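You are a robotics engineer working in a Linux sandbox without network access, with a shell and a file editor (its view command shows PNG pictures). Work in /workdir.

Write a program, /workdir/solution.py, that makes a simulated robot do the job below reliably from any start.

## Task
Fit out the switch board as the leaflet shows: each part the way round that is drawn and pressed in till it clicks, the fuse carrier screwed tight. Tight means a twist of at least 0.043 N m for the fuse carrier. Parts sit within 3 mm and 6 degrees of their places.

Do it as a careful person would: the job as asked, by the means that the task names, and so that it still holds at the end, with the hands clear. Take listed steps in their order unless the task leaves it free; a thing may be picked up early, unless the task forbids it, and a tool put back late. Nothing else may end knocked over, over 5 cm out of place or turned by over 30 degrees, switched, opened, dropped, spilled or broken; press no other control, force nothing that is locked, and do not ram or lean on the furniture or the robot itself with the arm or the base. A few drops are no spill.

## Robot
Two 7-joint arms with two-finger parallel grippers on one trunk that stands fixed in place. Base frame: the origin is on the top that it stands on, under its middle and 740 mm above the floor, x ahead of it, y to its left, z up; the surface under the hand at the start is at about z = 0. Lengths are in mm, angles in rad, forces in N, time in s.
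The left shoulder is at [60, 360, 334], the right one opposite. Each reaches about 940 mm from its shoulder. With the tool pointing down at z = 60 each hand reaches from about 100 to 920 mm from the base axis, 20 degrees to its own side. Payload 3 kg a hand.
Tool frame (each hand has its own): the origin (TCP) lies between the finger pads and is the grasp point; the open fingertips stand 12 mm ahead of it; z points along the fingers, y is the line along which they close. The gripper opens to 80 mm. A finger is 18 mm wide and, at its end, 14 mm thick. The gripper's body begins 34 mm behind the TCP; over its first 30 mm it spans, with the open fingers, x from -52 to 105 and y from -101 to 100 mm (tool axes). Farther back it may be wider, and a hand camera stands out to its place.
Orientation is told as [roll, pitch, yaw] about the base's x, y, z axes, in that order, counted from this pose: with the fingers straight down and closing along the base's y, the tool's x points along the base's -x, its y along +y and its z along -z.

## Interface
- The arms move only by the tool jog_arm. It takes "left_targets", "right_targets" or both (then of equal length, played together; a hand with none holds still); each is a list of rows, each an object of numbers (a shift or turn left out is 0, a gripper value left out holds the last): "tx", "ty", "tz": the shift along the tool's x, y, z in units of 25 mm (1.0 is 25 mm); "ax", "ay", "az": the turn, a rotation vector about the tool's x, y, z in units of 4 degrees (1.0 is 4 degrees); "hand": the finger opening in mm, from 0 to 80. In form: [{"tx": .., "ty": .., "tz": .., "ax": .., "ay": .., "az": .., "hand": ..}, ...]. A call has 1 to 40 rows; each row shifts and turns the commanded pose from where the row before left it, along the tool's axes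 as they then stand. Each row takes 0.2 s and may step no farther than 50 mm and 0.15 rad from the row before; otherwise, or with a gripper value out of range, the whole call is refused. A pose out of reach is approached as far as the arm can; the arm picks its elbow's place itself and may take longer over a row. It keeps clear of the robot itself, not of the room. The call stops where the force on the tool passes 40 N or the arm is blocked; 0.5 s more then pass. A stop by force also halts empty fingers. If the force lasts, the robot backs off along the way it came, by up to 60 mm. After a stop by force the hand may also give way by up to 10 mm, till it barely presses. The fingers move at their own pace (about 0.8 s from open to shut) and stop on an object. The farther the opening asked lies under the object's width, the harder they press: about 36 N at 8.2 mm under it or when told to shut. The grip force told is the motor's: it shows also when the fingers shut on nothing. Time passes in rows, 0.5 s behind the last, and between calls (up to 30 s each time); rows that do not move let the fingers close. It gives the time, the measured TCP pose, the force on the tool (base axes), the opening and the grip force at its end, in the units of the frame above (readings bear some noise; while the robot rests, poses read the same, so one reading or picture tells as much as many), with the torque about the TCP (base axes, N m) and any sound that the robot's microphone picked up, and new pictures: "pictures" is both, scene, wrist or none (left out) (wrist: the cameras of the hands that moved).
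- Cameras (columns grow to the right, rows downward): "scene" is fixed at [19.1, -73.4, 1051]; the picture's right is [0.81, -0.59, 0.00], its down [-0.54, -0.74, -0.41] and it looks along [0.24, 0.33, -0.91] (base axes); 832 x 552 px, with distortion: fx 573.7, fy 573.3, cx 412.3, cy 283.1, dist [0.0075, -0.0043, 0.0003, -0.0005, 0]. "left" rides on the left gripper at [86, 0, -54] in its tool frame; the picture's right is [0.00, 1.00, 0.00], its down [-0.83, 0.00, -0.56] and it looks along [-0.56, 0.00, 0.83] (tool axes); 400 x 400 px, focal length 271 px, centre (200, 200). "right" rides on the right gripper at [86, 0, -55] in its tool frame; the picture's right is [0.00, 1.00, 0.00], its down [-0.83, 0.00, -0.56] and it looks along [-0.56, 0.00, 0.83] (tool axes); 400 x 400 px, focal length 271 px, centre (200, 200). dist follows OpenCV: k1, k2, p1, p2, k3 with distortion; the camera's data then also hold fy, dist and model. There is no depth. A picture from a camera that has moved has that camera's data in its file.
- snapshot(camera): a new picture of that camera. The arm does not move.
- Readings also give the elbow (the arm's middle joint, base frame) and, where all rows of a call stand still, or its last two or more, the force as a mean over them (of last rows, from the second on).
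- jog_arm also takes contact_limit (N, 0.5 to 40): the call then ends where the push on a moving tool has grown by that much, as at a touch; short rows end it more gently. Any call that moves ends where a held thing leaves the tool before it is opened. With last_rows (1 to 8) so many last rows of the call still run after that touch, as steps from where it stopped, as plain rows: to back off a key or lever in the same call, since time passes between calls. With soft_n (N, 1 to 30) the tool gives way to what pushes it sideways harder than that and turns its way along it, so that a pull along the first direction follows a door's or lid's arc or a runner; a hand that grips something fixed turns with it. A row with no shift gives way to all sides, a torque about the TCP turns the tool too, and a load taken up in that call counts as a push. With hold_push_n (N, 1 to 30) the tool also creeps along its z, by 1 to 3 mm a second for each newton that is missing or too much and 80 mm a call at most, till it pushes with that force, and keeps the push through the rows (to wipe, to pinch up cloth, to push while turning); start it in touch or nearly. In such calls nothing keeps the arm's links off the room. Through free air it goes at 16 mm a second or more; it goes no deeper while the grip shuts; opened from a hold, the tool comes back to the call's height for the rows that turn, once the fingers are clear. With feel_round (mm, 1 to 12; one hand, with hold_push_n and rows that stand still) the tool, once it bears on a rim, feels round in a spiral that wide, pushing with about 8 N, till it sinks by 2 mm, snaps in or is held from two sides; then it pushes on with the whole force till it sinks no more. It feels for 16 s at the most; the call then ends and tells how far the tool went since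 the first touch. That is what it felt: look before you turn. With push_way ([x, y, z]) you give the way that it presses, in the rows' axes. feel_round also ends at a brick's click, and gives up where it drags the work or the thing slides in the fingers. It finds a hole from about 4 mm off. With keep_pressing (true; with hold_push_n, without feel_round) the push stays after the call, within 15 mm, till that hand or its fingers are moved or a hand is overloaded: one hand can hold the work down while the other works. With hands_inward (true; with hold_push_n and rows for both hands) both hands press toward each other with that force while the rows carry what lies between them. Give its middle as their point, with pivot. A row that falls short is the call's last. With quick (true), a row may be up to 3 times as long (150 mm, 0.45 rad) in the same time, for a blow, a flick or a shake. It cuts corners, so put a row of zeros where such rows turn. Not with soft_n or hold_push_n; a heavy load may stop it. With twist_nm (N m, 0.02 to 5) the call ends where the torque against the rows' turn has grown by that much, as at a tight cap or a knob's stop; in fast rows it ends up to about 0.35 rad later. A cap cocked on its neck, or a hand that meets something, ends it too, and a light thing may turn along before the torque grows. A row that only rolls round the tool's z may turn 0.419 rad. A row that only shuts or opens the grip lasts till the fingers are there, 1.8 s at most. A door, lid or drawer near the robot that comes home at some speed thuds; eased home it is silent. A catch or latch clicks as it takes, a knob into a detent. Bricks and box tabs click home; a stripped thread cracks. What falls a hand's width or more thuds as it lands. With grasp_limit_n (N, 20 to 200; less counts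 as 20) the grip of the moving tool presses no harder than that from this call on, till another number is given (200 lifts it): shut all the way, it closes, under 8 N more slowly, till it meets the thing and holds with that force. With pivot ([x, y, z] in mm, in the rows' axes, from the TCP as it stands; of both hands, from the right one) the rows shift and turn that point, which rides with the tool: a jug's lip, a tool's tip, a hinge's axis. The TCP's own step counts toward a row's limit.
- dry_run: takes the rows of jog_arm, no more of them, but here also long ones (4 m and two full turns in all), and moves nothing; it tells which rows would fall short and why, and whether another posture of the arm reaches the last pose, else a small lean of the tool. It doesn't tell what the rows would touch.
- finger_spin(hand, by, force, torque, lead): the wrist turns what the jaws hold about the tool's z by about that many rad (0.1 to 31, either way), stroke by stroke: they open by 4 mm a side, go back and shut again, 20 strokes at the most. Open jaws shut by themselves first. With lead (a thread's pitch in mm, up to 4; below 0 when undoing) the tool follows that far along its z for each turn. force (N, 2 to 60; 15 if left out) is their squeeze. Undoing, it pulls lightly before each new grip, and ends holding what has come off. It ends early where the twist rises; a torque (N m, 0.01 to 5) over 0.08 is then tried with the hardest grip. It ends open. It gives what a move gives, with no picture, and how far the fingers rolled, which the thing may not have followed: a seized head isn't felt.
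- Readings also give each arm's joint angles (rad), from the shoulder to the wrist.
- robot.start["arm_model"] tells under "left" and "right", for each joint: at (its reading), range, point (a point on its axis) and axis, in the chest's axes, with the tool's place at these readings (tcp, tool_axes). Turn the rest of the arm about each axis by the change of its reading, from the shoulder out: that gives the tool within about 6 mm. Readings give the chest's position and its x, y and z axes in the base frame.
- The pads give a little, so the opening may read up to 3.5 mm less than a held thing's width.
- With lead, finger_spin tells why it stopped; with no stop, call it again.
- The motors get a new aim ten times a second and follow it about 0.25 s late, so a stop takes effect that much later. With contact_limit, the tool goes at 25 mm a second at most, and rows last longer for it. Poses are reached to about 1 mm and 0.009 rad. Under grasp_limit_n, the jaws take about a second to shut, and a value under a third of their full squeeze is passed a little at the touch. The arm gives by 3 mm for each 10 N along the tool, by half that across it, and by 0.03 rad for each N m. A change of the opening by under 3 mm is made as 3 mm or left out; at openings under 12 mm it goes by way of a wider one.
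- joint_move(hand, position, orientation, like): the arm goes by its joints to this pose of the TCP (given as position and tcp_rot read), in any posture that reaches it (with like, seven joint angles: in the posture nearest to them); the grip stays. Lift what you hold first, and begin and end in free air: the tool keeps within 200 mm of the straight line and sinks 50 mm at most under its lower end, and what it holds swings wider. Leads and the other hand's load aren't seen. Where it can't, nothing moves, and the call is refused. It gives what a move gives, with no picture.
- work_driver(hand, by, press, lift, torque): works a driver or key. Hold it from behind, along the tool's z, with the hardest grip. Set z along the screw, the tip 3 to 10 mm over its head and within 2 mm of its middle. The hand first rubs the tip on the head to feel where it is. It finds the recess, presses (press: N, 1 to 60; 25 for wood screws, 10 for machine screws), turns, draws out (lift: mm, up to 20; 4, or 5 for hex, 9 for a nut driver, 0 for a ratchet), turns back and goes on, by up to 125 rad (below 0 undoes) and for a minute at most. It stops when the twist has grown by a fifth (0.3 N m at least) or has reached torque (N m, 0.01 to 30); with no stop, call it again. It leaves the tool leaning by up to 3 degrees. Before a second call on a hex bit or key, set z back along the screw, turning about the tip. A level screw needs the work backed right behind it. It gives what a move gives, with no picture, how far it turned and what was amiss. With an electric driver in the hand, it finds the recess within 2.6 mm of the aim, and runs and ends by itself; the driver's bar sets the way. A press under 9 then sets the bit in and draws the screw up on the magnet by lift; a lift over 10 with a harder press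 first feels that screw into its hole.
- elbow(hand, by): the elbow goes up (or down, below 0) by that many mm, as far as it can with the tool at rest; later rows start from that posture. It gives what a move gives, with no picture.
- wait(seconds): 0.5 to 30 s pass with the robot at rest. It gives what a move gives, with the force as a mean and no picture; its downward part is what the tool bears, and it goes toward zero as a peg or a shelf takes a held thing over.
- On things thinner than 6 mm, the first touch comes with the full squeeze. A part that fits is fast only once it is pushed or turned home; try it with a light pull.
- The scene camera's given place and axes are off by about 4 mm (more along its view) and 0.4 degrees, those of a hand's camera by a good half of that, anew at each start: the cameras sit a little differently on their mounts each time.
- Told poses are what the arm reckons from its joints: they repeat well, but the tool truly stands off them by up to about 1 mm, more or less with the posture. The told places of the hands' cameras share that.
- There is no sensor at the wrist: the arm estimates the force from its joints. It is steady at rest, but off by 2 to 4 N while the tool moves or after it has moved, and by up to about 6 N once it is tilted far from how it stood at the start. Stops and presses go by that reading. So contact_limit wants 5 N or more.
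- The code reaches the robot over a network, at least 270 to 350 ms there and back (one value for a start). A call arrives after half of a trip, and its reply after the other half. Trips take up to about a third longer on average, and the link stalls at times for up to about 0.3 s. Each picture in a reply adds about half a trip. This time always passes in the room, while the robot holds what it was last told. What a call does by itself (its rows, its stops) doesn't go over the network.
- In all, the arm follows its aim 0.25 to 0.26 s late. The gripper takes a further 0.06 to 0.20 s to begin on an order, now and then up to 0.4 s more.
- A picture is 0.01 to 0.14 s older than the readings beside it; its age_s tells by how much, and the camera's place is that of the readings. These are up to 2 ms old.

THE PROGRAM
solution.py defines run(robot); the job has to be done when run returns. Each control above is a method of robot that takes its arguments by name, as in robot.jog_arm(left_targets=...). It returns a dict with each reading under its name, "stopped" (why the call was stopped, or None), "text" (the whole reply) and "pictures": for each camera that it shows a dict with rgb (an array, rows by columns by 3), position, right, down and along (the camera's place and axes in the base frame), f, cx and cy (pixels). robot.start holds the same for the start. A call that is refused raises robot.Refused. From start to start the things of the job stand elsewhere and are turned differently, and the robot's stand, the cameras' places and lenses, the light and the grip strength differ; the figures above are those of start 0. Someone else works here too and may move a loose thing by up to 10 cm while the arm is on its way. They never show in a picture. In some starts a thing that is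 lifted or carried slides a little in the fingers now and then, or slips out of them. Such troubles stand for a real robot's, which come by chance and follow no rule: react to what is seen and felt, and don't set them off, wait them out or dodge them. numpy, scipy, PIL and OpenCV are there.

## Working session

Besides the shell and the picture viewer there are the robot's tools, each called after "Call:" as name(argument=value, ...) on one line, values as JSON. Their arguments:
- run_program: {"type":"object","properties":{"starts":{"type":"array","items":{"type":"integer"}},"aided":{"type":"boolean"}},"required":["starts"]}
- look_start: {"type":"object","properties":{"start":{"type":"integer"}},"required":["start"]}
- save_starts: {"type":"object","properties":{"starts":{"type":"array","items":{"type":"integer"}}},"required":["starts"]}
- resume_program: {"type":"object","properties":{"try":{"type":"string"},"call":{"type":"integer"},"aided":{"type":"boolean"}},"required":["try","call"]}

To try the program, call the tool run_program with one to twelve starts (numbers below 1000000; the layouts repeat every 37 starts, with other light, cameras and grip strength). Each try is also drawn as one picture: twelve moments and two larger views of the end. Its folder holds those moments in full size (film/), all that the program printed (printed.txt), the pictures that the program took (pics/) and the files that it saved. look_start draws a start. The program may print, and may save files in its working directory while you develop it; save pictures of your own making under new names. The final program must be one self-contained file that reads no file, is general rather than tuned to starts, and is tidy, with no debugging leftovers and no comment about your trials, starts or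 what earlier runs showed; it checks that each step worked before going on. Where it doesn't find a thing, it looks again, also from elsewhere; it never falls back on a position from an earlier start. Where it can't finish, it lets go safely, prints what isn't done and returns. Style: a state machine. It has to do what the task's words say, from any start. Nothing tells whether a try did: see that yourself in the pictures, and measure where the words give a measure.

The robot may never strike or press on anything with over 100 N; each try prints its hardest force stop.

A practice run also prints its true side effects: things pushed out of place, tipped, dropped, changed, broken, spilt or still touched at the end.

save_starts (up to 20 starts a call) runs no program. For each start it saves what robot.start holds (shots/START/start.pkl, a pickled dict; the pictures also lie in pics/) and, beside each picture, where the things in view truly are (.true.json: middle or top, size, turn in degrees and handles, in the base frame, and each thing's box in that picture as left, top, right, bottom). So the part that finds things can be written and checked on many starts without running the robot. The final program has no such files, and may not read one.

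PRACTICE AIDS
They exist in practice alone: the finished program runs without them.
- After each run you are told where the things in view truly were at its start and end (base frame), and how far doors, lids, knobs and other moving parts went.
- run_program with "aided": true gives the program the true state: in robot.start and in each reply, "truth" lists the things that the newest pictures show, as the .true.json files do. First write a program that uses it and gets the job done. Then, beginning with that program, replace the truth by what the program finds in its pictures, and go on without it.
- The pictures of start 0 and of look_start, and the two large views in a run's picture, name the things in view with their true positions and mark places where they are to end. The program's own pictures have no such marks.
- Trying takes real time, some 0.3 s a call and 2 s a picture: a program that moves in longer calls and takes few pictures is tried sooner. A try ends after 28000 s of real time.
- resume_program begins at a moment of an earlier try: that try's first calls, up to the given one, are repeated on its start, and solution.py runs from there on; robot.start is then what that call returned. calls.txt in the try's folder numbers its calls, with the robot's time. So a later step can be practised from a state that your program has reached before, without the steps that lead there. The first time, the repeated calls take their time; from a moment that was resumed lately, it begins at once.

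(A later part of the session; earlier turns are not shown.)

```bash
cd /workdir; cat src/35_motion.py
```

```text
def clearance(centres, radii, obstacles, floor=0.0):
    """The least free space round each set of balls."""
    free = centres[..., 2] - radii - floor
    low, high = centres.reshape(-1, 3).min(0), centres.reshape(-1, 3).max(0)
    for obstacle in obstacles:
        if obstacle.distance((low + high) / 2) < norm(high - low) / 2 + radii.max() + 40:
            free = np.minimum(free, obstacle.distance(centres) - radii)
    return free.min(-1)


def ball_clearance(centres, radii, others, other_radii):
    squares = ((centres ** 2).sum(-1)[..., None] + (others ** 2).sum(-1)[..., None, :]
               - 2 * centres @ others.swapaxes(-1, -2))
    return (np.sqrt(np.maximum(squares, 0)) - radii[:, None] - other_radii).min((-1, -2))


def placed(poses, balls):
    return balls[:, :3] @ poses[..., :3, :3].swapaxes(-1, -2) + poses[..., None, :3, 3]


# ----------------------------------------------------------------------------
# Moving a hand
# ----------------------------------------------------------------------------

class Setback(Exception):
    """A step did not work; the state machine looks again, round a place if one is given, and plans anew."""

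    def __init__(self, message, place=None):
        super().__init__(message)
        self.place = place


class Missing(Setback):
    """A part is nowhere to be seen; the whole bench is searched again."""


TOUCH = 7.0
TWIST, LEAD = 0.06, 1.0
IN_FINGERS = (3, 0.4, 3, 0.01, 0.12, 0.01)


def rows_for(step, stride):
    """The rows of jog_arm that make a straight shift and an even turn."""
    count = min(int(max(norm(step[:3]) / stride, norm(step[3:]) / 0.1)) + 1, 40)
    shifts = Rotation.from_rotvec(-np.outer(np.arange(count), step[3:]) / count).apply(step[:3] / count)
    return [dict(zip(("tx", "ty", "tz", "ax", "ay", "az"), np.r_[s / 25, step[3:] / count / (4 * DEG)].tolist()))
            for s in shifts]


class Hand:
    """One arm with its gripper and camera."""

    OWN_BALLS = 5

    def __init__(self, name, arm, robot, readings, room):
        self.name, self.arm, self.robot, self.readings, self.room = name, arm, robot, readings, room
        self.side = np.sign(arm.shoulder[1])
        self.partner = None
        self.mount, self.bench = np.eye(4), None
        self.load, self.grip, self.width = None, None, 0.0
        self.sounds, self.snags, self.chance = "", [], np.random.default_rng(0)
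        self.parked = self.home(55 * DEG, 330, 450, 0.4) if self.side > 0 else self.home(-12 * DEG, 310, 450)

    def home(self, bearing, radius, height, shoulder=None):
        """An easy posture with the fingers down, if asked with the first joint near a given angle."""
        pose = shift(*self.arm.shoulder[:2], height) @ turn(Z, bearing) @ shift(radius) @ DOWN
        postures = self.arm.postures(pose[None])[0]
        costs = self.arm.strain(postures)
        return postures[np.nanargmin(costs if shoulder is None else costs + 2 * abs(postures[:, 0] - shoulder))]

    def reading(self, key):
        return np.array(self.readings[f"{self.name}_{key}"], float)

    @property
    def pose(self):
        pose = shift(*self.reading("position"))
        pose[:3, :3] = Rotation.from_euler("xyz", self.reading("tcp_rot")).as_matrix()
        return pose @ DOWN

    @property
    def joints(self):
        return self.reading("joint angles")

    @property
    def opening(self):
        return float(self.reading("gripper_width"))

    def balls(self):
        balls = hand_balls(self.opening)
        return balls if self.load is None else np.vstack([balls, load_balls(self.load.shape, self.grip)])

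    def call(self, control, **arguments):
        reply = getattr(self.robot, control)(**arguments)
        self.readings.update(reply)
        self.sounds += str(reply.get("heard", ""))
        return reply

    # Planning

    def body_clearance(self, joints, balls, obstacles, partner_joints):
        """Free space round the arm's links, and between this arm, its own shoulder and the other arm."""
        arm, other, own = self.arm, self.partner.arm, self.OWN_BALLS
        links = arm.balls(joints)
        hand = placed(arm.tool_poses(joints), balls)
        others = np.vstack([other.balls(partner_joints[None])[0],
                            placed(other.tool_poses(partner_joints[None])[0], ROUGH_HAND)])
        other_radii = np.r_[other.ball_radius, ROUGH_HAND[:, 3]]
        return np.min([clearance(links[:, own:], arm.ball_radius[own:], obstacles),
                       ball_clearance(hand, balls[:, 3], links[:, :own], arm.ball_radius[:own]) - 8,
                       ball_clearance(np.hstack([links, hand]), np.r_[arm.ball_radius, balls[:, 3]],
                                      others, other_radii) - 18], 0)

    def reach(self, paths, balls, ignore=(), wanted=8.0):
        """Cost and first posture for each short path of tool poses; inf where it can't be done."""
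        paths, obstacles = np.asarray(paths), self.room.obstacles(ignore)
        costs, postures = np.full(len(paths), np.inf), np.zeros((len(paths), 7))
        if not len(paths):
            return costs, postures
        free = clearance(placed(paths, balls), balls[:, 3], obstacles, floor=-wanted).min(1)
        free[(placed(paths, balls)[..., 2] - balls[:, 3]).min((1, 2)) < 0] = -1
        chosen = np.flatnonzero(free > 0)
        if not len(chosen):
            return costs, postures
        every = self.arm.postures(paths[chosen, 0])
        strain = self.arm.strain(every) + sum(3.0 * (abs(every - snag).max(-1) < 0.35) for snag in self.snags)
        family = (3 * np.arange(4)[:, None] + np.sign(np.round(self.arm.SWINGS / 0.7))).ravel()
        best = np.array([np.where(family == f, strain, np.inf).argmin(1) for f in np.unique(family)]).T
        row, column = np.nonzero(np.isfinite(np.take_along_axis(strain, best, 1)))
        path, first, cost = chosen[row], every[row, best[row, column]], strain[row, best[row, column]]
        joints = first
        for k in range(paths.shape[1]):
            if k and len(path):
                joints = self.arm.follow(joints, paths[path, k])
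                cost = np.maximum(cost, self.arm.strain(joints))
            path, first, joints, cost = (a[np.isfinite(cost)] for a in (path, first, joints, cost))
            if len(path) and k in (0, paths.shape[1] - 1):
                spare = self.body_clearance(joints, balls, obstacles, self.partner.parked)
                cost = cost + np.where(spare > 0, np.maximum(0, 1 - spare / 25) / 2, np.inf)
        cost = cost + 2 * np.maximum(0, 1 - free[path] / wanted) + 0.08 * abs(first - self.joints).max(1)
        for bump in self.room.bumps:
            near = inv(bump) @ paths[path, -1]
            cost += 2.0 * (norm(near[:, :3, 3]) < 15) * (abs(near[:, 1, 1]) > 0.9) * (near[:, 2, 2] > 0.93)
        for i in np.argsort(-cost):
            costs[path[i]], postures[path[i]] = cost[i], first[i]
        return costs, postures

    def headroom(self, joints):
        """For rows of joint angles: the tool's places, the free space round the arm and the hand's height."""
        poses, balls = self.arm.tool_poses(joints), self.balls()
        obstacles = self.room.obstacles() + [Obstacle(sheet.pose, sheet.half, 15) for sheet in self.room.leaflets]
        centres = placed(poses, balls)
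        free = np.minimum(clearance(centres, balls[:, 3], obstacles),
                          self.body_clearance(joints, balls, obstacles, self.partner.joints))
        return poses[:, :3, 3], free, (centres[..., 2] - balls[:, 3]).min(1)

    def leg_is_free(self, start, end):
        """Whether a straight move in joint space keeps clear, high and near the straight line."""
        share = np.linspace(0, 1, int(abs(end - start).max() / 0.06) + 3)[:, None]
        places, free, lowest = self.headroom(start + (end - start) * share)
        covered = share[:, 0] * abs(end - start).max()
        needed = np.minimum(min(free[0], 8.0) - 3 + 40 * covered, min(free[-1], 8.0) - 3 + 40 * covered[::-1])
        line = places[0] + (places[-1] - places[0]) * share
        return ((free >= np.minimum(needed, 24)).all() and lowest.min() > min(lowest[0], lowest[-1], 75) - 8
                and norm(places - line).max() < 150 and places[:, 2].min() > min(places[0, 2], places[-1, 2]) - 35)

    def waypoints(self, joints):
        """Postures above, behind and outside this one, by which a way may lead."""
        pose = self.arm.tool_poses(joints[None])[0]
        outward = pose[:3, 3] - self.arm.shoulder
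        bearing = np.arctan2(outward[1], outward[0])
        level = shift(*(np.clip(norm(outward[:2]), 380, 480) * unit(outward[:2]) - outward[:2]))
        poses = np.array([raised(pose, 70), raised(pose @ shift(z=-90), 70), raised(level @ pose, 60),
                          raised(level @ pose, 190)])
        every = self.arm.postures(poses)
        cost = self.arm.strain(every) + np.nan_to_num(norm(every - joints))
        points = [q[c.argmin()] for q, c in zip(every, cost) if np.isfinite(c.min())]
        wrist = np.clip(joints[6], self.arm.low[6] + 0.2, self.arm.high[6] - 0.2)
        homes = [np.r_[self.home(bearing, 400, height)[:6], wrist] for height in (220, 340)]
        return points + homes + [self.between(points[-1], homes[-1])] * bool(points)

    def between(self, start, end):
        """The posture midway between two, with the tool brought midway between their poses."""
        poses, middle = self.arm.tool_poses(np.array([start, end])), (start + end) / 2
        joints = self.arm.follow(middle[None], moved(poses[0], twist(*poses) / 2)[None])
        return joints[0] if np.isfinite(self.arm.strain(joints)[0]) else middle

    def in_the_open(self, joints):
        places, free, lowest = self.headroom(joints)
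        pointing_down = self.arm.tool_poses(joints)[:, 2, 2] < -0.4
        return (free > 22) & (lowest > 72) & (abs(places[:, 0] - 300) < 240) & (places[:, 2] < 560) & pointing_down

    def explore(self, start, goal, stops):
        """The postures of a way that is found by growing a tree from either end; none if the trees don't meet."""
        trees = [[[start]], [[goal]]]
        for attempt in range(900):
            own, other = trees[attempt % 2], trees[1 - attempt % 2]
            aim = self.chance.choice([*stops, *[other[-1][-1]] * 4]) + self.chance.normal(0, 0.4, 7)
            trail = min(own, key=lambda trail: norm(trail[-1] - aim))
            steps = unit(unit(aim - trail[-1]) + self.chance.normal(0, 0.25, (12, 7))) * 0.55
            joints = np.clip(trail[-1] + steps, self.arm.low + 0.07, self.arm.high - 0.07)
            joints = joints[self.in_the_open(joints)]
            if len(joints) and self.leg_is_free(trail[-1], joints[0]):
                own.append(trail + [joints[0]])
                link = min(other, key=lambda trail: norm(trail[-1] - joints[0]))
                if self.leg_is_free(joints[0], link[-1]):
                    return own[-1][1:] + link[1:]
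        return []

    def shortest_way(self, nodes):
        """The postures that lead from the first node to the second, or None."""
        trails, done = [(0.0, [0])], set()
        while trails:
            trails.sort(key=lambda trail: -trail[0] - abs(nodes[trail[1][-1]] - nodes[1]).max())
            length, trail = trails.pop()
            last = trail[-1]
            if last in done or (last and not self.leg_is_free(nodes[trail[-2]], nodes[last])):
                continue
            if last == 1:
                return [nodes[i] for i in trail[1:]]
            done.add(last)
            trails += [(length + 0.4 + abs(node - nodes[last]).max(), trail + [i])
                       for i, node in enumerate(nodes) if i not in done]
        return None

    def route(self, goal):
        start = self.joints
        if self.leg_is_free(start, goal):
            return [goal]
        stops = np.array([self.between(start, goal), self.home(0, 400, 380),
                          *self.waypoints(start), *self.waypoints(goal)])
        stops = list(stops[self.in_the_open(stops)])
        way = (self.shortest_way([start, goal, *stops])
               or self.shortest_way([start, goal, *self.explore(start, goal, stops)]))
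        if not way:
            raise Setback(f"the {self.name} arm has no free way")
        return way

    # Moving

    def travel(self, goal, pose=None):
        """Goes through free air to a posture, whose tool pose may be given exactly."""
        self.snags.append(goal)
        for joints in self.route(goal):
            self.swing(joints, pose if joints is goal else None)
        self.snags.pop()

    def swing(self, joints, pose=None, halvings=4):
        """One straight leg in joint space, in shorter pieces if the robot refuses it whole."""
        aim = self.arm.tool_poses(joints[None])[0] if pose is None else pose
        angles = Rotation.from_matrix((aim @ DOWN)[:3, :3]).as_euler("xyz")
        try:
            reply = self.call("joint_move", hand=self.name, position=aim[:3, 3].tolist(), orientation=angles.tolist(),
                              like=joints.tolist())
        except self.robot.Refused as refusal:
            if not halvings:
                self.relax()
                raise Setback(f"the {self.name} arm refused a move: {refusal}")
            self.swing((self.joints + joints) / 2, None, halvings - 1)
            return self.swing(joints, pose, halvings - 1)
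        self.check_load()
        if reply["stopped"]:
            raise Setback(f"the {self.name} arm was stopped: {reply['stopped']}", self.pose[:3, 3])

    def relax(self):
        """Brings the joints away from their ends."""
        joints = np.clip(self.joints, self.arm.low + 0.08, self.arm.high - 0.08)
        if abs(joints - self.joints).max() > 0.05:
            self.slide(self.arm.tool_poses(joints[None])[0], contact_limit=TOUCH)

    def park(self):
        if abs(self.parked - self.joints).max() > 0.2:
            self.travel(self.parked)

    def jog(self, rows, **options):
        return self.call("jog_arm", **{f"{self.name}_targets": rows}, **options)

    def slide(self, goal, stride=15.0, **options):
        """A short straight move; tells whether it got there."""
        self.jog(rows_for(twist(self.pose, goal), stride), **options)
        return gap(self.pose, goal) < 3.5

    def feel_to(self, goal, stride):
        """Moves till the hand is there or has been stopped twice by a touch; tells whether it got there."""
        return any(self.slide(goal, stride, contact_limit=TOUCH) for _ in range(2))

    def ease(self, goal, toward):
        """A short straight move that must touch nothing."""
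        arrived = self.feel_to(goal, 5.0)
        self.check_load()
        if not arrived:
            self.room.bumps.append(goal)
            raise Setback(f"the {self.name} hand touched something on its way to {toward}", goal[:3, 3])

    def settle(self, goal):
        """Takes up what a move has left over."""
        for _ in range(2):
            if gap(self.pose, goal) > 0.7:
                self.slide(goal)

    def lower(self, most):
        """Sinks till the load stands on something."""
        self.slide(raised(self.pose, -most), max(1.5, most / 30), contact_limit=5)

    def upright(self, point):
        """The pose at a point with the fingers straight down, turned as they are now."""
        closing = unit(self.pose[:3, 1] * (1, 1, 0))
        return frame(np.cross(closing, -Z), closing, -Z, point)

    def withdraw(self, distance):
        self.slide(self.pose @ shift(z=-distance))

    def press(self, limit, steps=16):
        """Pushes along the fingers, step by step, till something snaps in or the limit is reached, and eases off."""
        aim, force = self.pose, np.zeros(3)
        for _ in range(steps):
            if self.snapped or -force[2] > limit or norm(force) > 34:
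                break
            step = np.r_[np.clip(0.1 * force[:2], -0.6, 0.6), 3.0 if -force[2] < 15 else 1.5, 0, 0, 0]
            stopped = self.jog(rows_for(step, 5.0))["stopped"]
            aim, force = self.pose if stopped else moved(aim, step), self.reading("force") @ self.pose[:3, :3]
        self.jog(rows_for(twist(aim, self.pose), 5.0))

    def spin(self, angle):
        """Screws what lies between the fingers; tells how far it went and whether the twist rose to its measure."""
        reply = self.call("finger_spin", hand=self.name, by=angle, force=15.0, torque=TWIST,
                          lead=float(np.sign(angle)) * LEAD)
        return abs(reply["fingers rolled"]), "twist" in str(reply["stopped"])

    @property
    def snapped(self):
        return "snap" in self.sounds or "click" in self.sounds

    def set_fingers(self, opening, **options):
        if abs(opening - self.opening) > 1:
            self.jog([{"hand": float(opening)}], **options)

    # Holding

    def close_on(self, thing, width, slack=4.0):
        """Shuts the fingers and takes the thing as the load if they stop at its width."""
        if self.jog([{"hand": 0.0}])["stopped"] or not -slack < self.opening - width < 2.5:
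            found = self.opening
            self.room.bumps.append(self.pose)
            self.set_fingers(min(max(found, width) + 10, OPEN))
            raise Setback(f"the fingers met {found:.0f} mm where the {thing.kind} has {width:.0f}", thing.middle)
        closing = self.pose[:3, 1]
        if thing.kind in MODULES and self.opening < np.ptp(apply(thing.pose, thing.shape.corners) @ closing) - 3:
            thing.pose = squared(thing, closing)
        self.load, self.grip, self.width = thing, inv(self.pose) @ thing.pose, self.opening
        span = apply(self.grip, thing.shape.corners)[:, 1]
        self.grip[1, 3] -= (span.min() + span.max()) / 2 * (thing.kind not in ("back box", "board"))

    def check_load(self):
        """It is a setback if the load has left the fingers, also if they have caught it again by an edge."""
        if self.load is None or self.opening > max(self.width - 8, 2):
            return
        self.jog([{}] * 3)
        thing, self.width = self.load, self.opening
        if self.opening > 3 and thing.kind in SMALL_PARTS:
            thing.askew = True
            raise Setback(f"the {thing.kind} hangs by an edge")
        self.load = None
        self.room.fallen.add(thing.kind)
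        raise Setback(f"the {thing.kind} slipped out of the fingers", self.pose[:3, 3])

    def let_go(self, spare=10.0):
        self.set_fingers(min(self.opening + spare, OPEN))
        thing, self.load = self.load, None
        thing.pose = self.pose @ self.grip
        return thing

    # Looking

    def look(self):
        return View(self, self.robot.snapshot(camera=self.name)["pictures"][self.name]).behind_fingers()

    def measure_grip(self, view):
        """Finds how the load has shifted in the fingers and, if its face is in sight, which way round it is."""
        load = self.load

        def fitted(x, z, tilt):
            guess = view.tool @ shift(x, 0, z) @ turn(Y, tilt * DEG) @ self.grip
            return fit(load.shape, guess, [view], IN_FINGERS, view.tool, backdrop=None)

        pose, support = fitted(0, 0, 0)
        if support < 0.55 or norm(twist(view.tool @ self.grip, pose)[3:]) > 5 * DEG:
            slips = itertools.product((0, -4, 4), (0, -5, 5, 10), (0, -8, 8, -17, 17))
            pose, support = max((fitted(*slip) for slip in slips),
                                key=lambda result: result[1] - 0.3 * norm(twist(result[0], pose)[3:]))
        if support < 0.35:
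            return False
        load.pose = pose
        if self.grip[2, 2] < -0.7:
            self.room.read_face(load, view)
        self.grip = inv(view.tool) @ load.pose
        return True

    def behind_load(self, view):
        if self.load is None:
            return view
        return view.behind(*[apply(view.tool @ self.grip, points) for points, _ in self.load.shape.solids])
```

```bash
cd /workdir; cat src/40_plan.py; cat dev/data.py | head -80; cat dev/trace.py
```

```text
# ----------------------------------------------------------------------------
# The leaflet's steps, and the grips that serve them
# ----------------------------------------------------------------------------

class Step:
    """One part and its seat, in the frame of the box."""

    def __init__(self, kind, column=0.0, row=0.0, height=0.0, depth=BODY, turns=1):
        self.kind, self.depth = kind, depth
        self.seats = [shift(column * PITCH, row * ROW, DECK + height) @ turn(Z, 2 * np.pi * k / turns)
                      for k in range(turns)]


STEPS = [Step("grid plate", depth=RIM, turns=2),
         *[Step("white switch", column, 1) for column in (-2.5, -1.5, -0.5, 0.5)],
         Step("fan regulator", 2, 1),
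         Step("socket", -2, -1),
         Step("red switch", -0.5, -1),
         Step("pilot lamp", 0.5, -1, turns=2),
         Step("fuse holder", 1.5, -1),
         Step("charging port", 2.5, -1, turns=2),
         Step("fuse carrier", 1.5, -1, height=FLANGE + 1.5, depth=21.5, turns=12),
         Step("knob", 2, 1, height=FLANGE + 1, depth=10.0, turns=12)]


def board(steps):
    """The shape of the box with the parts of these steps on it."""
    solids = list(SHAPES["back box"].solids)
    for step in steps:
        hidden = -PLATE_THICK if step.kind == "grid plate" else 0
        solids += [(apply(step.seats[0], points), paint) for points, paint in SHAPES[step.kind].solids
                   if points[:, 2].max() > hidden]
    return Shape(solids, spacing=3.0)


class Way(collections.namedtuple("Way", "cost thing hand grip width posture purpose goal spare",
                                 defaults=[None] * 7 + [()])):
    """How a thing is to be taken, what is done with it next, where it may go and what space it must leave free."""

    def __lt__(self, other):
        return self.cost < other.cost

    def __bool__(self):
        return bool(np.isfinite(self.cost))


NO_WAY = Way(np.inf)
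DEAD_END = 30.0
HOVER = 70.0
SPARE = 14.0
CAP, KNOB = 16.0, 27.0
BAR = 2 * ROW - SLOT
TILTS = (0, -8, 8, -16, 16, -24, 24, -31, 33, 43, 53)
EDGE_GRIPS = [(0.33, 18, -35), (0.4, 18, -35), (-0.33, 11, 55), (0.47, 18, -35), (-0.33, 7, 58)]  # offset, depth, tilt
MEETINGS = [shift(x, y, z) for z in (130, 180) for x in (420, 380, 340) for y in (0, -70, 90)]


def front_grips(kind):
    """The part's poses in the tool frame with which it can be fitted, and its width there."""
    if kind == "grid plate":
        return [inv(shift(s * PITCH / 2, 0, -1.5) @ turn(Z, yaw) @ DOWN) for s in (-1, 1) for yaw in (0, np.pi)], BAR
    if kind == "knob":
        return [inv(shift(z=14) @ turn(Z, yaw * DEG) @ DOWN) for yaw in range(0, 360, 30)], KNOB
    if kind == "fuse carrier":
        return [inv(shift(z=18) @ turn(Z, yaw * DEG) @ DOWN) for yaw in range(0, 360, 30)], CAP
    return [inv(shift(z=12.5) @ turn(Z, yaw) @ DOWN) for yaw in (0, np.pi)], FLANGE_LENGTH


def extent(shape, axis):
    return abs(axis) @ (shape.high - shape.low)


def from_above(point, closing, tilt=0.0, tips=2.0):
    """The tool's pose that closes along a level line over a point, with its fingertips at a given height."""
    closing = unit(closing * (1, 1, 0))
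    height = tips + FINGERTIP * np.cos(tilt) + 9 * abs(np.sin(tilt))
    return frame(np.cross(closing, -Z), closing, -Z, (*point[:2], height)) @ turn(Y, tilt)


def side_grip(kind, pose):
    """For a part that lies on its side: the grip that leaves its face to the other hand, and its width there.

    The pads reach well past the top and the end of a module's body, so that no edge of theirs meets one of its own.
    """
    closing = np.cross(Z, pose[:3, 2])
    if kind == "fuse carrier":
        return inv(from_above(apply(pose, (0, 0, -3)), closing)) @ pose, CAP
    across = abs(closing @ pose[:3, 0]) > 0.7
    width = extent(SHAPES[kind], X) - 3 if across else BODY_LENGTH
    point = apply(pose, (0, 0, -15))
    return inv(from_above(point, closing, tips=point[2] - 4.5)) @ pose, width


def taking_grip(kind, side):
    """The front grip with which the other hand takes a part out of a side grip, and its width there."""
    toward = unit(inv(side)[:3, 2] * (1, 1, 0))
    if kind != "fuse carrier":
        toward = np.round(toward)
    grips, width = front_grips(kind)
    grip = inv(frame(toward, np.cross(-Z, toward), -Z, inv(grips[0])[:3, 3]))
    return grip, width if kind == "fuse carrier" else extent(SHAPES[kind], grip[1, :3])


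def heading(thing):
    """The bearing of a module's most level axis, or of a round part's own."""
    axis = abs(thing.pose[2, :3]).argmin() if thing.kind in MODULES else 2
    return np.arctan2(thing.pose[1, axis], thing.pose[0, axis])


def squared(thing, closing):
    """A module's pose once fingers that close along a level line have turned it flat against their pads."""
    skew = (np.arctan2(closing[1], closing[0]) - heading(thing) + np.pi / 4) % (np.pi / 2) - np.pi / 4
    return shift(*thing.middle) @ turn(Z, skew) @ shift(*-thing.middle) @ thing.pose


def slant(thing, closing):
    """The angle by which fingers that close along a line meet a small part's faces askew."""
    cosines = np.minimum(abs(closing @ thing.pose[:3, :3]), 1)
    return np.arccos(cosines.max() if thing.kind in MODULES else max(cosines[2], min(norm(cosines[:2]), 1)))


def carrying_grips(thing, done):
    """(doubt, grip, width) for carrying a thing to another place, the least doubtful first."""
    if thing.kind == "board" and done > 3:
        return [(0, grip @ inv(STEPS[3].seats[0]), FLANGE_LENGTH) for grip in front_grips(STEPS[3].kind)[0]]
    if thing.kind in ("grid plate", "board"):
        return [(0, grip @ shift(z=-DECK * (thing.kind == "board")), BAR) for grip in front_grips("grid plate")[0]]
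    if thing.kind == "back box":
        return [(0, inv(turn(Z, k * np.pi / 2) @ shift((PLATE_SIZE[k % 2] - WALL) / 2, 0, BOX_HEIGHT - 8)
                        @ turn(Z, yaw * DEG) @ DOWN), WALL) for k in range(4) for yaw in (-90, 90)]
    pose, grips = thing.pose, []
    bulk, corners = apply(pose, thing.shape.bulk), apply(pose, thing.shape.corners)
    usual = list(itertools.product((0, -0.25, 0.25), (18, 11, 7)[:2 + thing.askew], TILTS, [0]))
    last_resorts = [(*grip, DEAD_END + 0.6 * rank) for rank, grip in enumerate(EDGE_GRIPS)]
    for yaw in range(0, 360, 5):
        closing, beside = turn(Z, heading(thing) + yaw * DEG)[:3, :2].T
        span, breadth = corners @ closing, bulk @ beside
        skew = np.interp(slant(thing, closing) / DEG, (7, 15, 45), (0, 2.5, 3))
        for offset, depth, tilt, doubt in last_resorts if yaw % 15 else usual + last_resorts:
            point = (closing * (span.min() + np.ptp(span) / 2)
                     + beside * (breadth.min() + np.ptp(breadth) * (0.5 + offset)))
            tool = from_above(point, closing, tilt * DEG, max(bulk[:, 2].max() - depth, 2))
            doubt += skew + abs(tilt) / 50 + 2 * abs(offset) + (18 - depth) / 12
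            grips.append((doubt, inv(tool) @ pose, 4 * np.ceil(np.ptp(span) / 4)))
    return sorted(grips, key=lambda grip: grip[0])


def wrong_way_up(kind, pose):
    return pose[2, 2] < (0.9 if kind == "knob" else -0.5)


def rests_for(thing):
    """How a thing may be laid down: as it lies or, if it lies the wrong way up, tipped so far that it topples on."""
    pose = thing.pose
    if thing.kind in BIG_PARTS:
        return [np.eye(4)]
    tipped = [turn(turn(Z, heading(thing) + yaw * DEG)[:3, 0], 70 * DEG) @ pose for yaw in range(0, 360, 90)]
    return [pose] + [rest for rest in tipped if wrong_way_up(thing.kind, pose) and rest[2, 2] > pose[2, 2] + 0.4]


def approach(tool):
    """The short path to a grasp or a seat."""
    return [tool @ shift(z=-HOVER), tool @ shift(z=-HOVER / 3), tool]


class Planner:
    """Weighs which thing is taken next, by which hand and how, and where it goes."""

    def __init__(self, room, hands):
        self.room, self.hands = room, hands

    def grasp_costs(self, hand, thing, poses, grips, width):
        """Costs and postures for taking a thing from poses, or leaving it there; more where the camera can't see it."""
        paths = np.reshape([approach(pose @ inv(grip)) for pose, grip in zip(poses, grips)], (-1, 3, 4, 4))
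        costs, postures = hand.reach(paths, hand_balls(min(width + SPARE, OPEN)), ignore=[thing])
        if thing.kind in SMALL_PARTS and len(paths):
            middles = np.array([apply(pose, thing.shape.middle) for pose in poses])
            costs += 0.7 * self.room.base.obstacle().hides(middles[:, None], (paths[:, :2] @ CAMERA)[..., :3, 3]).sum(1)
        return costs, postures

    def seating(self, hand, step, grip):
        """Cost, posture and seat for fitting a part that is held so."""
        balls = np.vstack([hand_balls(54), load_balls(SHAPES[step.kind], grip)])
        paths = [approach(self.room.base.pose @ seat @ inv(grip)) for seat in step.seats]
        costs, postures = hand.reach(paths, balls, self.room.things)
        costs[1:] += 0.5 * (len(step.seats) == 2 and step.kind != "grid plate")
        return costs.min(), postures[costs.argmin()], step.seats[costs.argmin()]

    def meeting(self, giver, side, taking):
        """Cost, postures and the part's pose for a handover, both hands leaning to their own sides."""
        lean = turn(Z, -giver.side * np.pi / 2) @ DOWN @ turn(Y, -45 * DEG) @ side
        poses = [place @ lean for place in MEETINGS]
        given, giving = giver.reach([[pose @ inv(side), pose @ inv(side) @ shift(z=-HOVER)] for pose in poses],
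                                    hand_balls(OPEN), wanted=25)
        taken, postures = giver.partner.reach([approach(pose @ inv(taking)) for pose in poses],
                                              hand_balls(OPEN), wanted=25)
        costs = given + taken + [pose[2, 3] / 200 + sum(
            thing.obstacle().distance(pose[:3, 3] * (1, 1, 0) + 30 * Z) < 50
            for thing in self.room.things if thing.kind in BIG_PARTS) for pose in poses]
        best = costs.argmin()
        return costs[best], giving[best], postures[best], poses[best]

    def direct(self, step, thing, poses):
        """For each pose of a part, the best way to its seat."""
        best = [NO_WAY] * len(poses)
        if wrong_way_up(thing.kind, poses[0]) or thing.askew and thing.kind in SMALL_PARTS:
            return best
        for hand in self.hands:
            if poses[0][2, 2] > 0.9:
                (grips, width), purpose = front_grips(thing.kind), State.INSERT
                ways = [(grip, self.seating(hand, step, grip)[0]) for grip in grips]
            else:
                (grip, width), purpose = side_grip(thing.kind, poses[0]), State.HAND_OVER
                taking, _ = taking_grip(thing.kind, grip)
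                ways = [(grip, min(self.seating(hand.partner, step, taking)[0], 4.0)
                         + (4 if abs(taking[1, 1]) < 0.9 and thing.kind != "fuse carrier" else 0))]
            for grip, later in ways:
                if np.isfinite(later):
                    costs, postures = self.grasp_costs(hand, thing, poses, [grip] * len(poses), width)
                    best = [min(old, Way(cost + later, thing, hand, grip, width, posture, purpose))
                            for old, cost, posture in zip(best, costs, postures)]
        return best

    def pickups(self, thing, rest=None):
        """The best ways to lift a thing from where it lies, if asked so that it can be laid down another way."""
        ways, grips, balls = [], carrying_grips(thing, self.room.done), hand_balls(OPEN)
        if rest is not None and thing.kind in SMALL_PARTS:
            tools = rested(thing.shape, rest, (0, 0)) @ inv([grip for _, grip, _ in grips])
            grips = list(itertools.compress(grips, clearance(placed(tools, balls), balls[:, 3], []) > 0))
        for start in range(0, len(grips), 130):
            if ways and min(ways).cost < grips[start][0] + 0.6:
                break
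            some = sorted(grips[start:start + 130], key=lambda grip: grip[2])
            for width, group in itertools.groupby(some, key=lambda grip: grip[2]):
                doubts, alike, _ = zip(*group)
                for hand in self.hands:
                    costs, postures = self.grasp_costs(hand, thing, [thing.pose] * len(alike), alike, width)
                    ways += [Way(cost, thing, hand, grip, width, posture, State.SET_DOWN)
                             for cost, grip, posture in zip(costs + doubts, alike, postures) if np.isfinite(cost)]
        return sorted(ways)[:6]

    def free_poses(self, thing, rest, obstacles):
        """Poses on the bench with the most room round them, those between the arms first."""
        cell = 10
        xs, ys = np.arange(100, 620, cell), np.arange(-340, self.room.edge, cell)
        points = np.stack(np.broadcast_arrays(xs[:, None], ys, 10.0), -1)
        room = np.float32(np.min([obstacle.distance(points) for obstacle in obstacles + self.room.uneven], 0))
        points = points[(points[..., 0] > 190) & (points[..., 0] < 520)]
        poses = []
        for yaw in range(0, 360, 45 if thing.kind in BIG_PARTS else 30):
            pose = rested(thing.shape, turn(Z, yaw * DEG) @ rest, (0, 0))
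            outline = points[:, None] + apply(pose, load_balls(thing.shape, np.eye(4))[:, :3])
            free = sample(room, (outline[..., 1::-1] - (ys[0], xs[0])) / cell).min(1) - 14
            merit = np.where(free > 4, np.minimum(free, 60) - 0.08 * norm(points - (370, 40, 10)), -np.inf)
            for _ in range(6):
                if np.isfinite(merit.max()):
                    place = points[merit.argmax()]
                    poses.append(shift(*place[:2]) @ pose)
                    merit[norm(points - place) < 60] = -np.inf
        return poses

    def plate_costs(self):
        """For each hand, how awkward it is to take the plate: where it lies, or where the other hand can put it."""
        plate = next((thing for thing in self.room.things if thing.kind == "grid plate"), None)
        if plate is None:
            return np.zeros(len(self.hands))
        grips = front_grips(plate.kind)[0]
        places = [plate.pose, *self.free_poses(plate, plate.pose, self.room.obstacles([plate]))]
        poses = np.repeat(places, len(grips), 0)
        costs = np.array([self.grasp_costs(hand, plate, poses, itertools.cycle(grips), BAR)[0] for hand in self.hands])
        costs = costs.reshape(len(self.hands), -1, len(grips)).min(2)
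        return np.minimum(np.minimum(costs[:, 0], 1 + costs.max(0).min()), 8) / 2

    def board_costs(self, poses):
        """How awkward the work is with the box at each of these poses, also if it gets shifted a little."""
        poses = np.array(poses)
        costs = self.seat_costs(poses)
        for offset in 8 * np.array([X, -X, Y, -Y]):
            left = costs < 4
            if left.any():
                costs[left] = np.clip(self.seat_costs(shift(*offset) @ poses[left]), costs[left], 4)
        return costs

    def seat_costs(self, poses):
< truncated lines 285-319 >
...       step = next(step for step in room.steps if step.kind == thing.kind)
        return poses, np.minimum([way.cost for way in self.direct(step, thing, poses)], DEAD_END) if poses else []

    def detour(self, thing, spare=()):
        """The best way to carry a thing to a better place, or to turn it over."""
        ways = [NO_WAY]
        for rest in rests_for(thing):
            starts = self.pickups(thing, rest)
            poses, later = self.destinations(thing, rest, spare) if starts else ([], [])
            for way in starts if poses else []:
                costs = self.grasp_costs(way.hand, thing, poses, [way.grip] * len(poses), way.width)[0] + later
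                ways.append(way._replace(cost=way.cost + 1 + costs.min(), goal=poses[costs.argmin()], spare=spare))
        return min(ways)

    def rescue(self):
        """The way to lay a thing on the bench that has fallen on something else; the plate is fitted from there."""
        if self.room.base.askew:
            return self.move_board()
        return min([self.detour(thing) for thing in self.room.things if thing.askew and thing.kind != "grid plate"],
                   default=NO_WAY)

    def move_board(self):
        """The way to carry the board to a better place, or first a part that lies there."""
        way = self.detour(self.room.base)
        if not way:
            return self.make_room(self.room.base)
        spare = [Obstacle.between((-100, -90, 0), (100, 90, 60), 10, way.goal)]
        return min([self.detour(part, spare) for part in self.in_the_way(way.goal)], default=way)

    def make_room(self, thing):
        """The way to carry off a neighbour that keeps the hands from a thing, the culprit first if there is one."""
        room, spare = self.room, [Obstacle(shift(*thing.middle), (0, 0, 0), 150)]
        fixed = [thing] + [other for other in room.things if other.kind == "fuse stand"] + [room.base] * (room.done > 1)
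        distances = {other: thing.obstacle().distance(other.obstacle().corners()).min() + 200 * (other is room.base)
                     for other in room.things if other not in fixed and other.obstacle().distance(thing.middle) < 160}
        near = sorted(distances, key=distances.get)
        for other in itertools.chain((other for other in near if self.frees(thing, [other])), near):
            way = self.detour(other, spare)
            if way:
                return way
        return NO_WAY

    def frees(self, thing, others, base=None):
        """Whether a thing can be lifted well once others are gone, if given with another shape on the box."""
        things, shape = self.room.things, self.room.base.shape
        self.room.things, self.room.base.shape = [each for each in things if each not in others], base or shape
        ways = self.pickups(thing)
        self.room.things, self.room.base.shape = things, shape
        return bool(ways) and ways[0].cost < (4 if base is None else 3)

    def preparation(self):
        """While the board is bare: the way to move it if it stands badly, or a part that it would shut in."""
        room, finished = self.room, board(STEPS[:-2])
        if self.board_costs([room.base.pose])[0] > max(3, 2 + self.plate_costs().min()):
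            return self.move_board()
        loose = [thing for thing in room.things if thing is not room.base and thing.kind != "fuse stand"]
        for thing in self.loose_parts():
            if room.base.obstacle().distance(thing.middle) < 170 and not self.frees(thing, loose, finished):
                way = self.detour(thing)
                way = way if way.cost < 7 else self.make_room(thing) or way
                if way:
                    return way
        return NO_WAY

    def next_way(self, parts):
        """The best way to bring one of these parts nearer to its seat."""
        step = self.room.steps[0]
        grips = front_grips(step.kind)[0]
        if np.isinf([self.seating(hand, step, grip)[0] for hand in self.hands for grip in grips]).all():
            return self.move_board()
        way = min(self.direct(step, thing, [thing.pose])[0] for thing in parts)
        if way.cost > 3.5:
            way = min(way, *[self.detour(thing) for thing in parts])
        return way if way.cost < DEAD_END else min(self.make_room(thing) for thing in parts) or way

    def viewpoint(self, place, side):
        """Cost, hand, posture and pose for a free look at a place, if possible from a given side."""
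        poses = np.array([shift(*place) @ turn(Z, yaw * DEG) @ DOWN @ turn(Y, tilt * DEG) @ shift(z=-distance)
                          for distance in (190, 240) for tilt in (0, -20) for yaw in range(0, 360, 30)])
        eyes = (poses @ CAMERA)[:, :3, 3]
        extra = norm(eyes - place) / 95
        extra += [5 * any(screen.hides(place[None], eye)[0] for screen in self.room.screens()
                          if screen.distance(place) > 0) for eye in eyes]
        extra -= 3 * unit(eyes - place) @ side
        options = []
        for hand in self.hands:
            costs, postures = hand.reach(poses[:, None], hand.balls(), wanted=25)
            hindered = hand.load.kind in BIG_PARTS if hand.load else hand.partner.load is not None
            costs += extra + 0.3 * abs(postures - hand.joints).max(1) + (0, 20 if hand.load else 10)[hindered]
            options.append((costs.min(), hand, postures[costs.argmin()], poses[costs.argmin()]))
        return min(options, key=lambda option: option[0])


import pickle,sys; sys.path.insert(0,'dev')
from sheet import *
exec(open('dev/lib.py').read())
exec(open('dev/trace.py').read().split('import builtins')[0])
NM={'socket module':'socket','regulator knob':'knob','wooden back box':'back box'}
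def true_pose(t):
    n=NM.get(t['name'],t['name']); sh=SHAPES[n]
    return n,shift(*t['centre'])@turn(Z,t['yaw']*DEG)@turn(Y,-t['tilt']*DEG)@shift(*-sh.middle)
def truths(r): return [true_pose(t) for t in r['truth'] if NM.get(t['name'],t['name']) in SHAPES]
np.set_printoptions(precision=2,suppress=True,linewidth=220)
Thing.askew=False; Job.place=None; Job.looked=False
class H:
    def __init__(s,name): s.name=name; s.mount=np.eye(4); s.bench=np.array([4.4,.25,-.28])
class Run:
    """Views and saved job states of a traced run."""
    def __init__(s,name):
        s.dir=glob.glob(f'runs/{name}*')[0]; looks,s.saves=pickle.load(open(s.dir+'/log.pkl','rb')); s.looks={r['n']:r for r in looks}
        last=s.job(max(s.saves)[0]); s.hands={h.name:h for h in last.hands}
    def job(s,n,state=None):
        j=loads(s.saves[max(k for k in s.saves if k[0]<=n and state in (None,k[1]))]); j.room.__dict__.setdefault('fallen',set()); j.room.__dict__.setdefault('bumps',[]); j.room.__dict__.setdefault('uneven',[]); return j
    def view(s,n):
        r=s.looks[n]; h=H(r['hand']); h.pose,h.opening=r['pose'],r['opening']; h.mount,h.bench=s.hands[h.name].mount,s.hands[h.name].bench
        f=sorted(glob.glob(f"{s.dir}/pics/*t.png"),key=lambda f:int(f.split('/')[-1].split('_')[0]))[-len(s.looks):][sorted(s.looks).index(n)]; pic=json.load(open(f[:-3]+'json')); pic['rgb']=cv2.imread(f)[...,::-1]
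        v=View(h,pic).behind_fingers(); v.raw=pic['rgb']; v.rec=r; return v
def overlay(sh,T,v,size=320,reach=2,backdrop='table',pad=10):
    P,d,w,_=find_edges(sh,T,v,reach,backdrop); px=v.project(P); a=np.clip(v.project(apply(T,sh.corners)),0,400)
    m=(a.min(0)+a.max(0))/2; s=size/(np.ptp(a,axis=0).max()+pad); A=np.array([[s,0,size/2-m[0]*s],[0,s,size/2-m[1]*s]])
    im=cv2.warpAffine(np.uint8(255*(np.clip(v.image,0,255)/255)**.7),A,(size,size),flags=cv2.INTER_CUBIC)
    for q,dd,ww in zip(px@A[:,:2].T+A[:,2],d,w): cv2.circle(im,tuple(int(round(a)) for a in q),1,(0,255,255) if abs(dd)<.8 and ww>.1 else (255,0,255),-1)
    return im


# ---- development tracing ----
import pickle, io, base64, zlib, time, traceback
np.set_printoptions(suppress=True, linewidth=200, precision=2)
G = globals()
class _P(pickle.Pickler):
    def persistent_id(s, o):
        if isinstance(o, _R): return 'robot'
        if isinstance(o, State): return 'state ' + o.name
        if isinstance(o, type) and G.get(o.__name__) is o: return 'cls ' + o.__name__
        if isinstance(o, Shape):
            for k, v in SHAPES.items():
                if v is o: return 'shape ' + k
        if isinstance(o, View) or isinstance(o, dict) and 'rgb' in o: return 'none'
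class _U(pickle.Unpickler):
    robot = None
    def persistent_load(s, p):
        a, _, b = p.partition(' ')
        return {'robot': lambda: s.robot, 'state': lambda: State[b], 'cls': lambda: G[b], 'shape': lambda: SHAPES[b], 'none': lambda: None}[a]()
def dumps(o):
    f = io.BytesIO(); _P(f).dump(o); return zlib.compress(f.getvalue())
def loads(b, robot=None):
    u = _U(io.BytesIO(zlib.decompress(b))); u.robot = robot; return u.load()
class _R:
    def __init__(s, robot): s.r, s.n, s.start, s.Refused, s.truth, s.state, s.looks, s.saves, s.clock = robot, 0, robot.start, robot.Refused, None, '', [], {}, 0
    def __getattr__(s, name):
        def call(**kw):
            r = getattr(s.r, name)(**kw)
            s.n += 1
            s.truth = r.get('truth'); s.clock = r.get('clock', s.clock)
            if name == 'joint_move' and abs(np.array(r[kw['hand'] + '_joint angles']) - kw['like']).max() > 0.25: print('   #%d POSTURE' % s.n, np.array(kw['like']), r[kw['hand'] + '_joint angles'])
            if name != 'snapshot':
                odd = {k: v for k, v in r.items() if 'joints allow' not in k and not k.startswith('stopped') and k not in ('text', 'stops so far', 'head pan, tilt', 'pictures', 'truth', 'clock', 'stopped') and not k.startswith(('left_', 'right_', 'chest', 'stopped in'))}
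                if odd or r.get('stopped') or 'hold_push_n' in kw or name not in ('jog_arm', 'joint_move'):
                    h = kw.get('hand') or ('left' if 'left_targets' in kw else 'right')
                    print('   #%d' % s.n, name, str(r.get('stopped'))[:90], odd, 'F', r.get(h + '_force'), 'w', r.get(h + '_gripper_width'))
            return r
        return call
import builtins
TRACE = io.StringIO()
def print(*a, **k): builtins.print(*a, **k, file=TRACE)
def true_near(robot, p):
    T = [t for t in robot.truth or [] if norm(np.array(t['centre']) - p) < 25]
    return [(t['name'], (np.array(t['centre']) - p).round(1).tolist(), t['yaw'], t.get('tilt')) for t in T]
def install(job, R):
    look, follow, grip = Hand.look, Thing.follow, Hand.measure_grip
    def _look(h):
        v = look(h)
        R.looks.append(dict(n=R.n, hand=h.name, state=R.state, pose=h.pose, opening=h.opening, mount=h.mount, bench=h.bench, truth=R.truth,
                            load=h.load and h.load.kind, grip=h.grip, step=job.room.steps and job.room.steps[0].kind, done=job.room.done))
        return v
    def _follow(t, views, *a, **k):
        p = t.pose; n0 = len(FITS); ok = follow(t, views, *a, **k); d = twist(p, t.pose)
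        if R.state in ('FETCH', 'INSERT', 'VERIFY', 'PRESS') or not ok: print('   #%d follow' % R.n, t.kind, ok, np.array(FITS[n0:]), (t.pose - p)[:3, 3], '%.1f' % (norm(d[3:]) / DEG), true_near(R, t.middle) if VERBOSE else '')
        return ok
    def _grip(h, *a, **k):
        p = h.grip; n0 = len(FITS); r = grip(h, *a, **k); d = twist(np.eye(4), h.grip @ inv(p))
        print('   #%d grip' % R.n, np.array(FITS[n0:] if len(FITS) - n0 < 4 else [FITS[n0], max(FITS[n0:]), FITS[-1]]), (h.grip - p)[:3, 3], d[3:] / DEG)
        return r
    f0, t0 = G['fit'], G['tell_apart']
    def _fit(*a, **k):
        r = f0(*a, **k); FITS.append(r[1]); return r
    def _tell(*a, **k):
        r = t0(*a, **k); FITS.append(-max(x[1] for x in r.values())); return r
    b0, m0, press, enter = G['best_fit'], G['face_match'], Hand.press, Job.enter
    def _best(*a, **k):
        r = b0(*a, **k)
        if R.state == 'VERIFY' and a[3] is IN_SEAT: print('   seen %.2f' % r[1], twist(a[4], r[0]), job.caught)
        return r
    def _face(*a):
        r = m0(*a); FITS.append(-r); return r
    def _press(h, limit, **k):
        press(h, limit, **k)
        if R.state == 'INSERT': print('   nudged' if limit < 15 else '   pressed', twist(h.pose, job.aim(0)), h.sounds)
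        else: print('   pressed again', h.pose[2, 3], h.sounds)
    def _enter(j, hand, step):
        try: enter(j, hand, step)
        finally:
            if hand.load: print('   entered', twist(hand.pose, j.aim(0)))
    G['fit'], G['tell_apart'], G['best_fit'], G['face_match'], Hand.press, Job.enter = _fit, _tell, _best, _face, _press, _enter
    Hand.look, Thing.follow, Hand.measure_grip = _look, _follow, _grip
    for st in State:
        if st is State.END: continue
        def wrap(fn, st=st):
            def go(self):
                R.state = st.name; R.saves[R.n, st.name] = dumps(self); c = time.process_time(); n0 = len(FITS)
                if st is not State.CHOOSE: print('#%d %.0fs %s %s' % (R.n, R.clock, st.name, self.step.kind if self.room.steps else ''))
                if STOP and (st.name, self.room.done) == STOP: return State.END
                try: out = fn(self)
                except Setback: raise
                except Exception: print('CRASH', traceback.format_exc()[-700:]); raise
                if st is State.CHOOSE and out is State.FETCH:
                    w = self.way; print('   way %.1f' % w.cost, w.thing.kind, w.thing.middle.round(), w.hand.name, w.purpose.name, 'tilt %.0f' % (np.arccos(min(1, -(w.thing.pose @ inv(w.grip))[2, 2])) / DEG), 'w', w.width, 'cpu %.1f' % (time.process_time() - c))
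                if st is State.HAND_OVER: print('   fits', np.array(FITS[n0:]))
                if st in (State.SURVEY, State.LOOK_AROUND):
                    print('   things', '; '.join('%s%s %d,%d%s' % (t.kind, '!' if t.sure else '', *t.middle[:2], ' ASKEW z%.0f' % t.middle[2] if t.askew else '') for t in self.room.things), 'clutter', len(self.room.clutter))
                return out
            return go
        setattr(Job, st.name.lower(), wrap(getattr(Job, st.name.lower())))
FITS, VERBOSE = [], True
def Job_fresh(job, R): return [Hand(h.name, h.arm, R, h.readings, job.room).parked for h in job.hands]
def run(robot):
    R = _R(robot)
    if RESUME:
        R.n, first, blob = RESUME
        job = loads(base64.b64decode(blob), R); job.hands[0].readings.update(robot.start)
        for h, f in zip(job.hands, Job_fresh(job, R)): h.parked = f
    else:
        job, first = Job(R), 'RISE'
    install(job, R)
    if first != 'RISE': Job.rise = lambda self: State[first]
    try:
        HOOK(job, R) if HOOK else job.work()
    except Exception:
        traceback.print_exc(); print(traceback.format_exc()[-900:])
    finally:
        R.saves[R.n, 'LAST'] = dumps(job)
        pickle.dump((R.looks, R.saves), open('log.pkl', 'wb'))
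        print('END #%d %.0fs fitted %d cpu %.0f' % (R.n, R.clock, job.room.done, time.process_time()))
        open('trace.txt', 'w').write(TRACE.getvalue()); builtins.print(TRACE.getvalue().splitlines()[-1])
```

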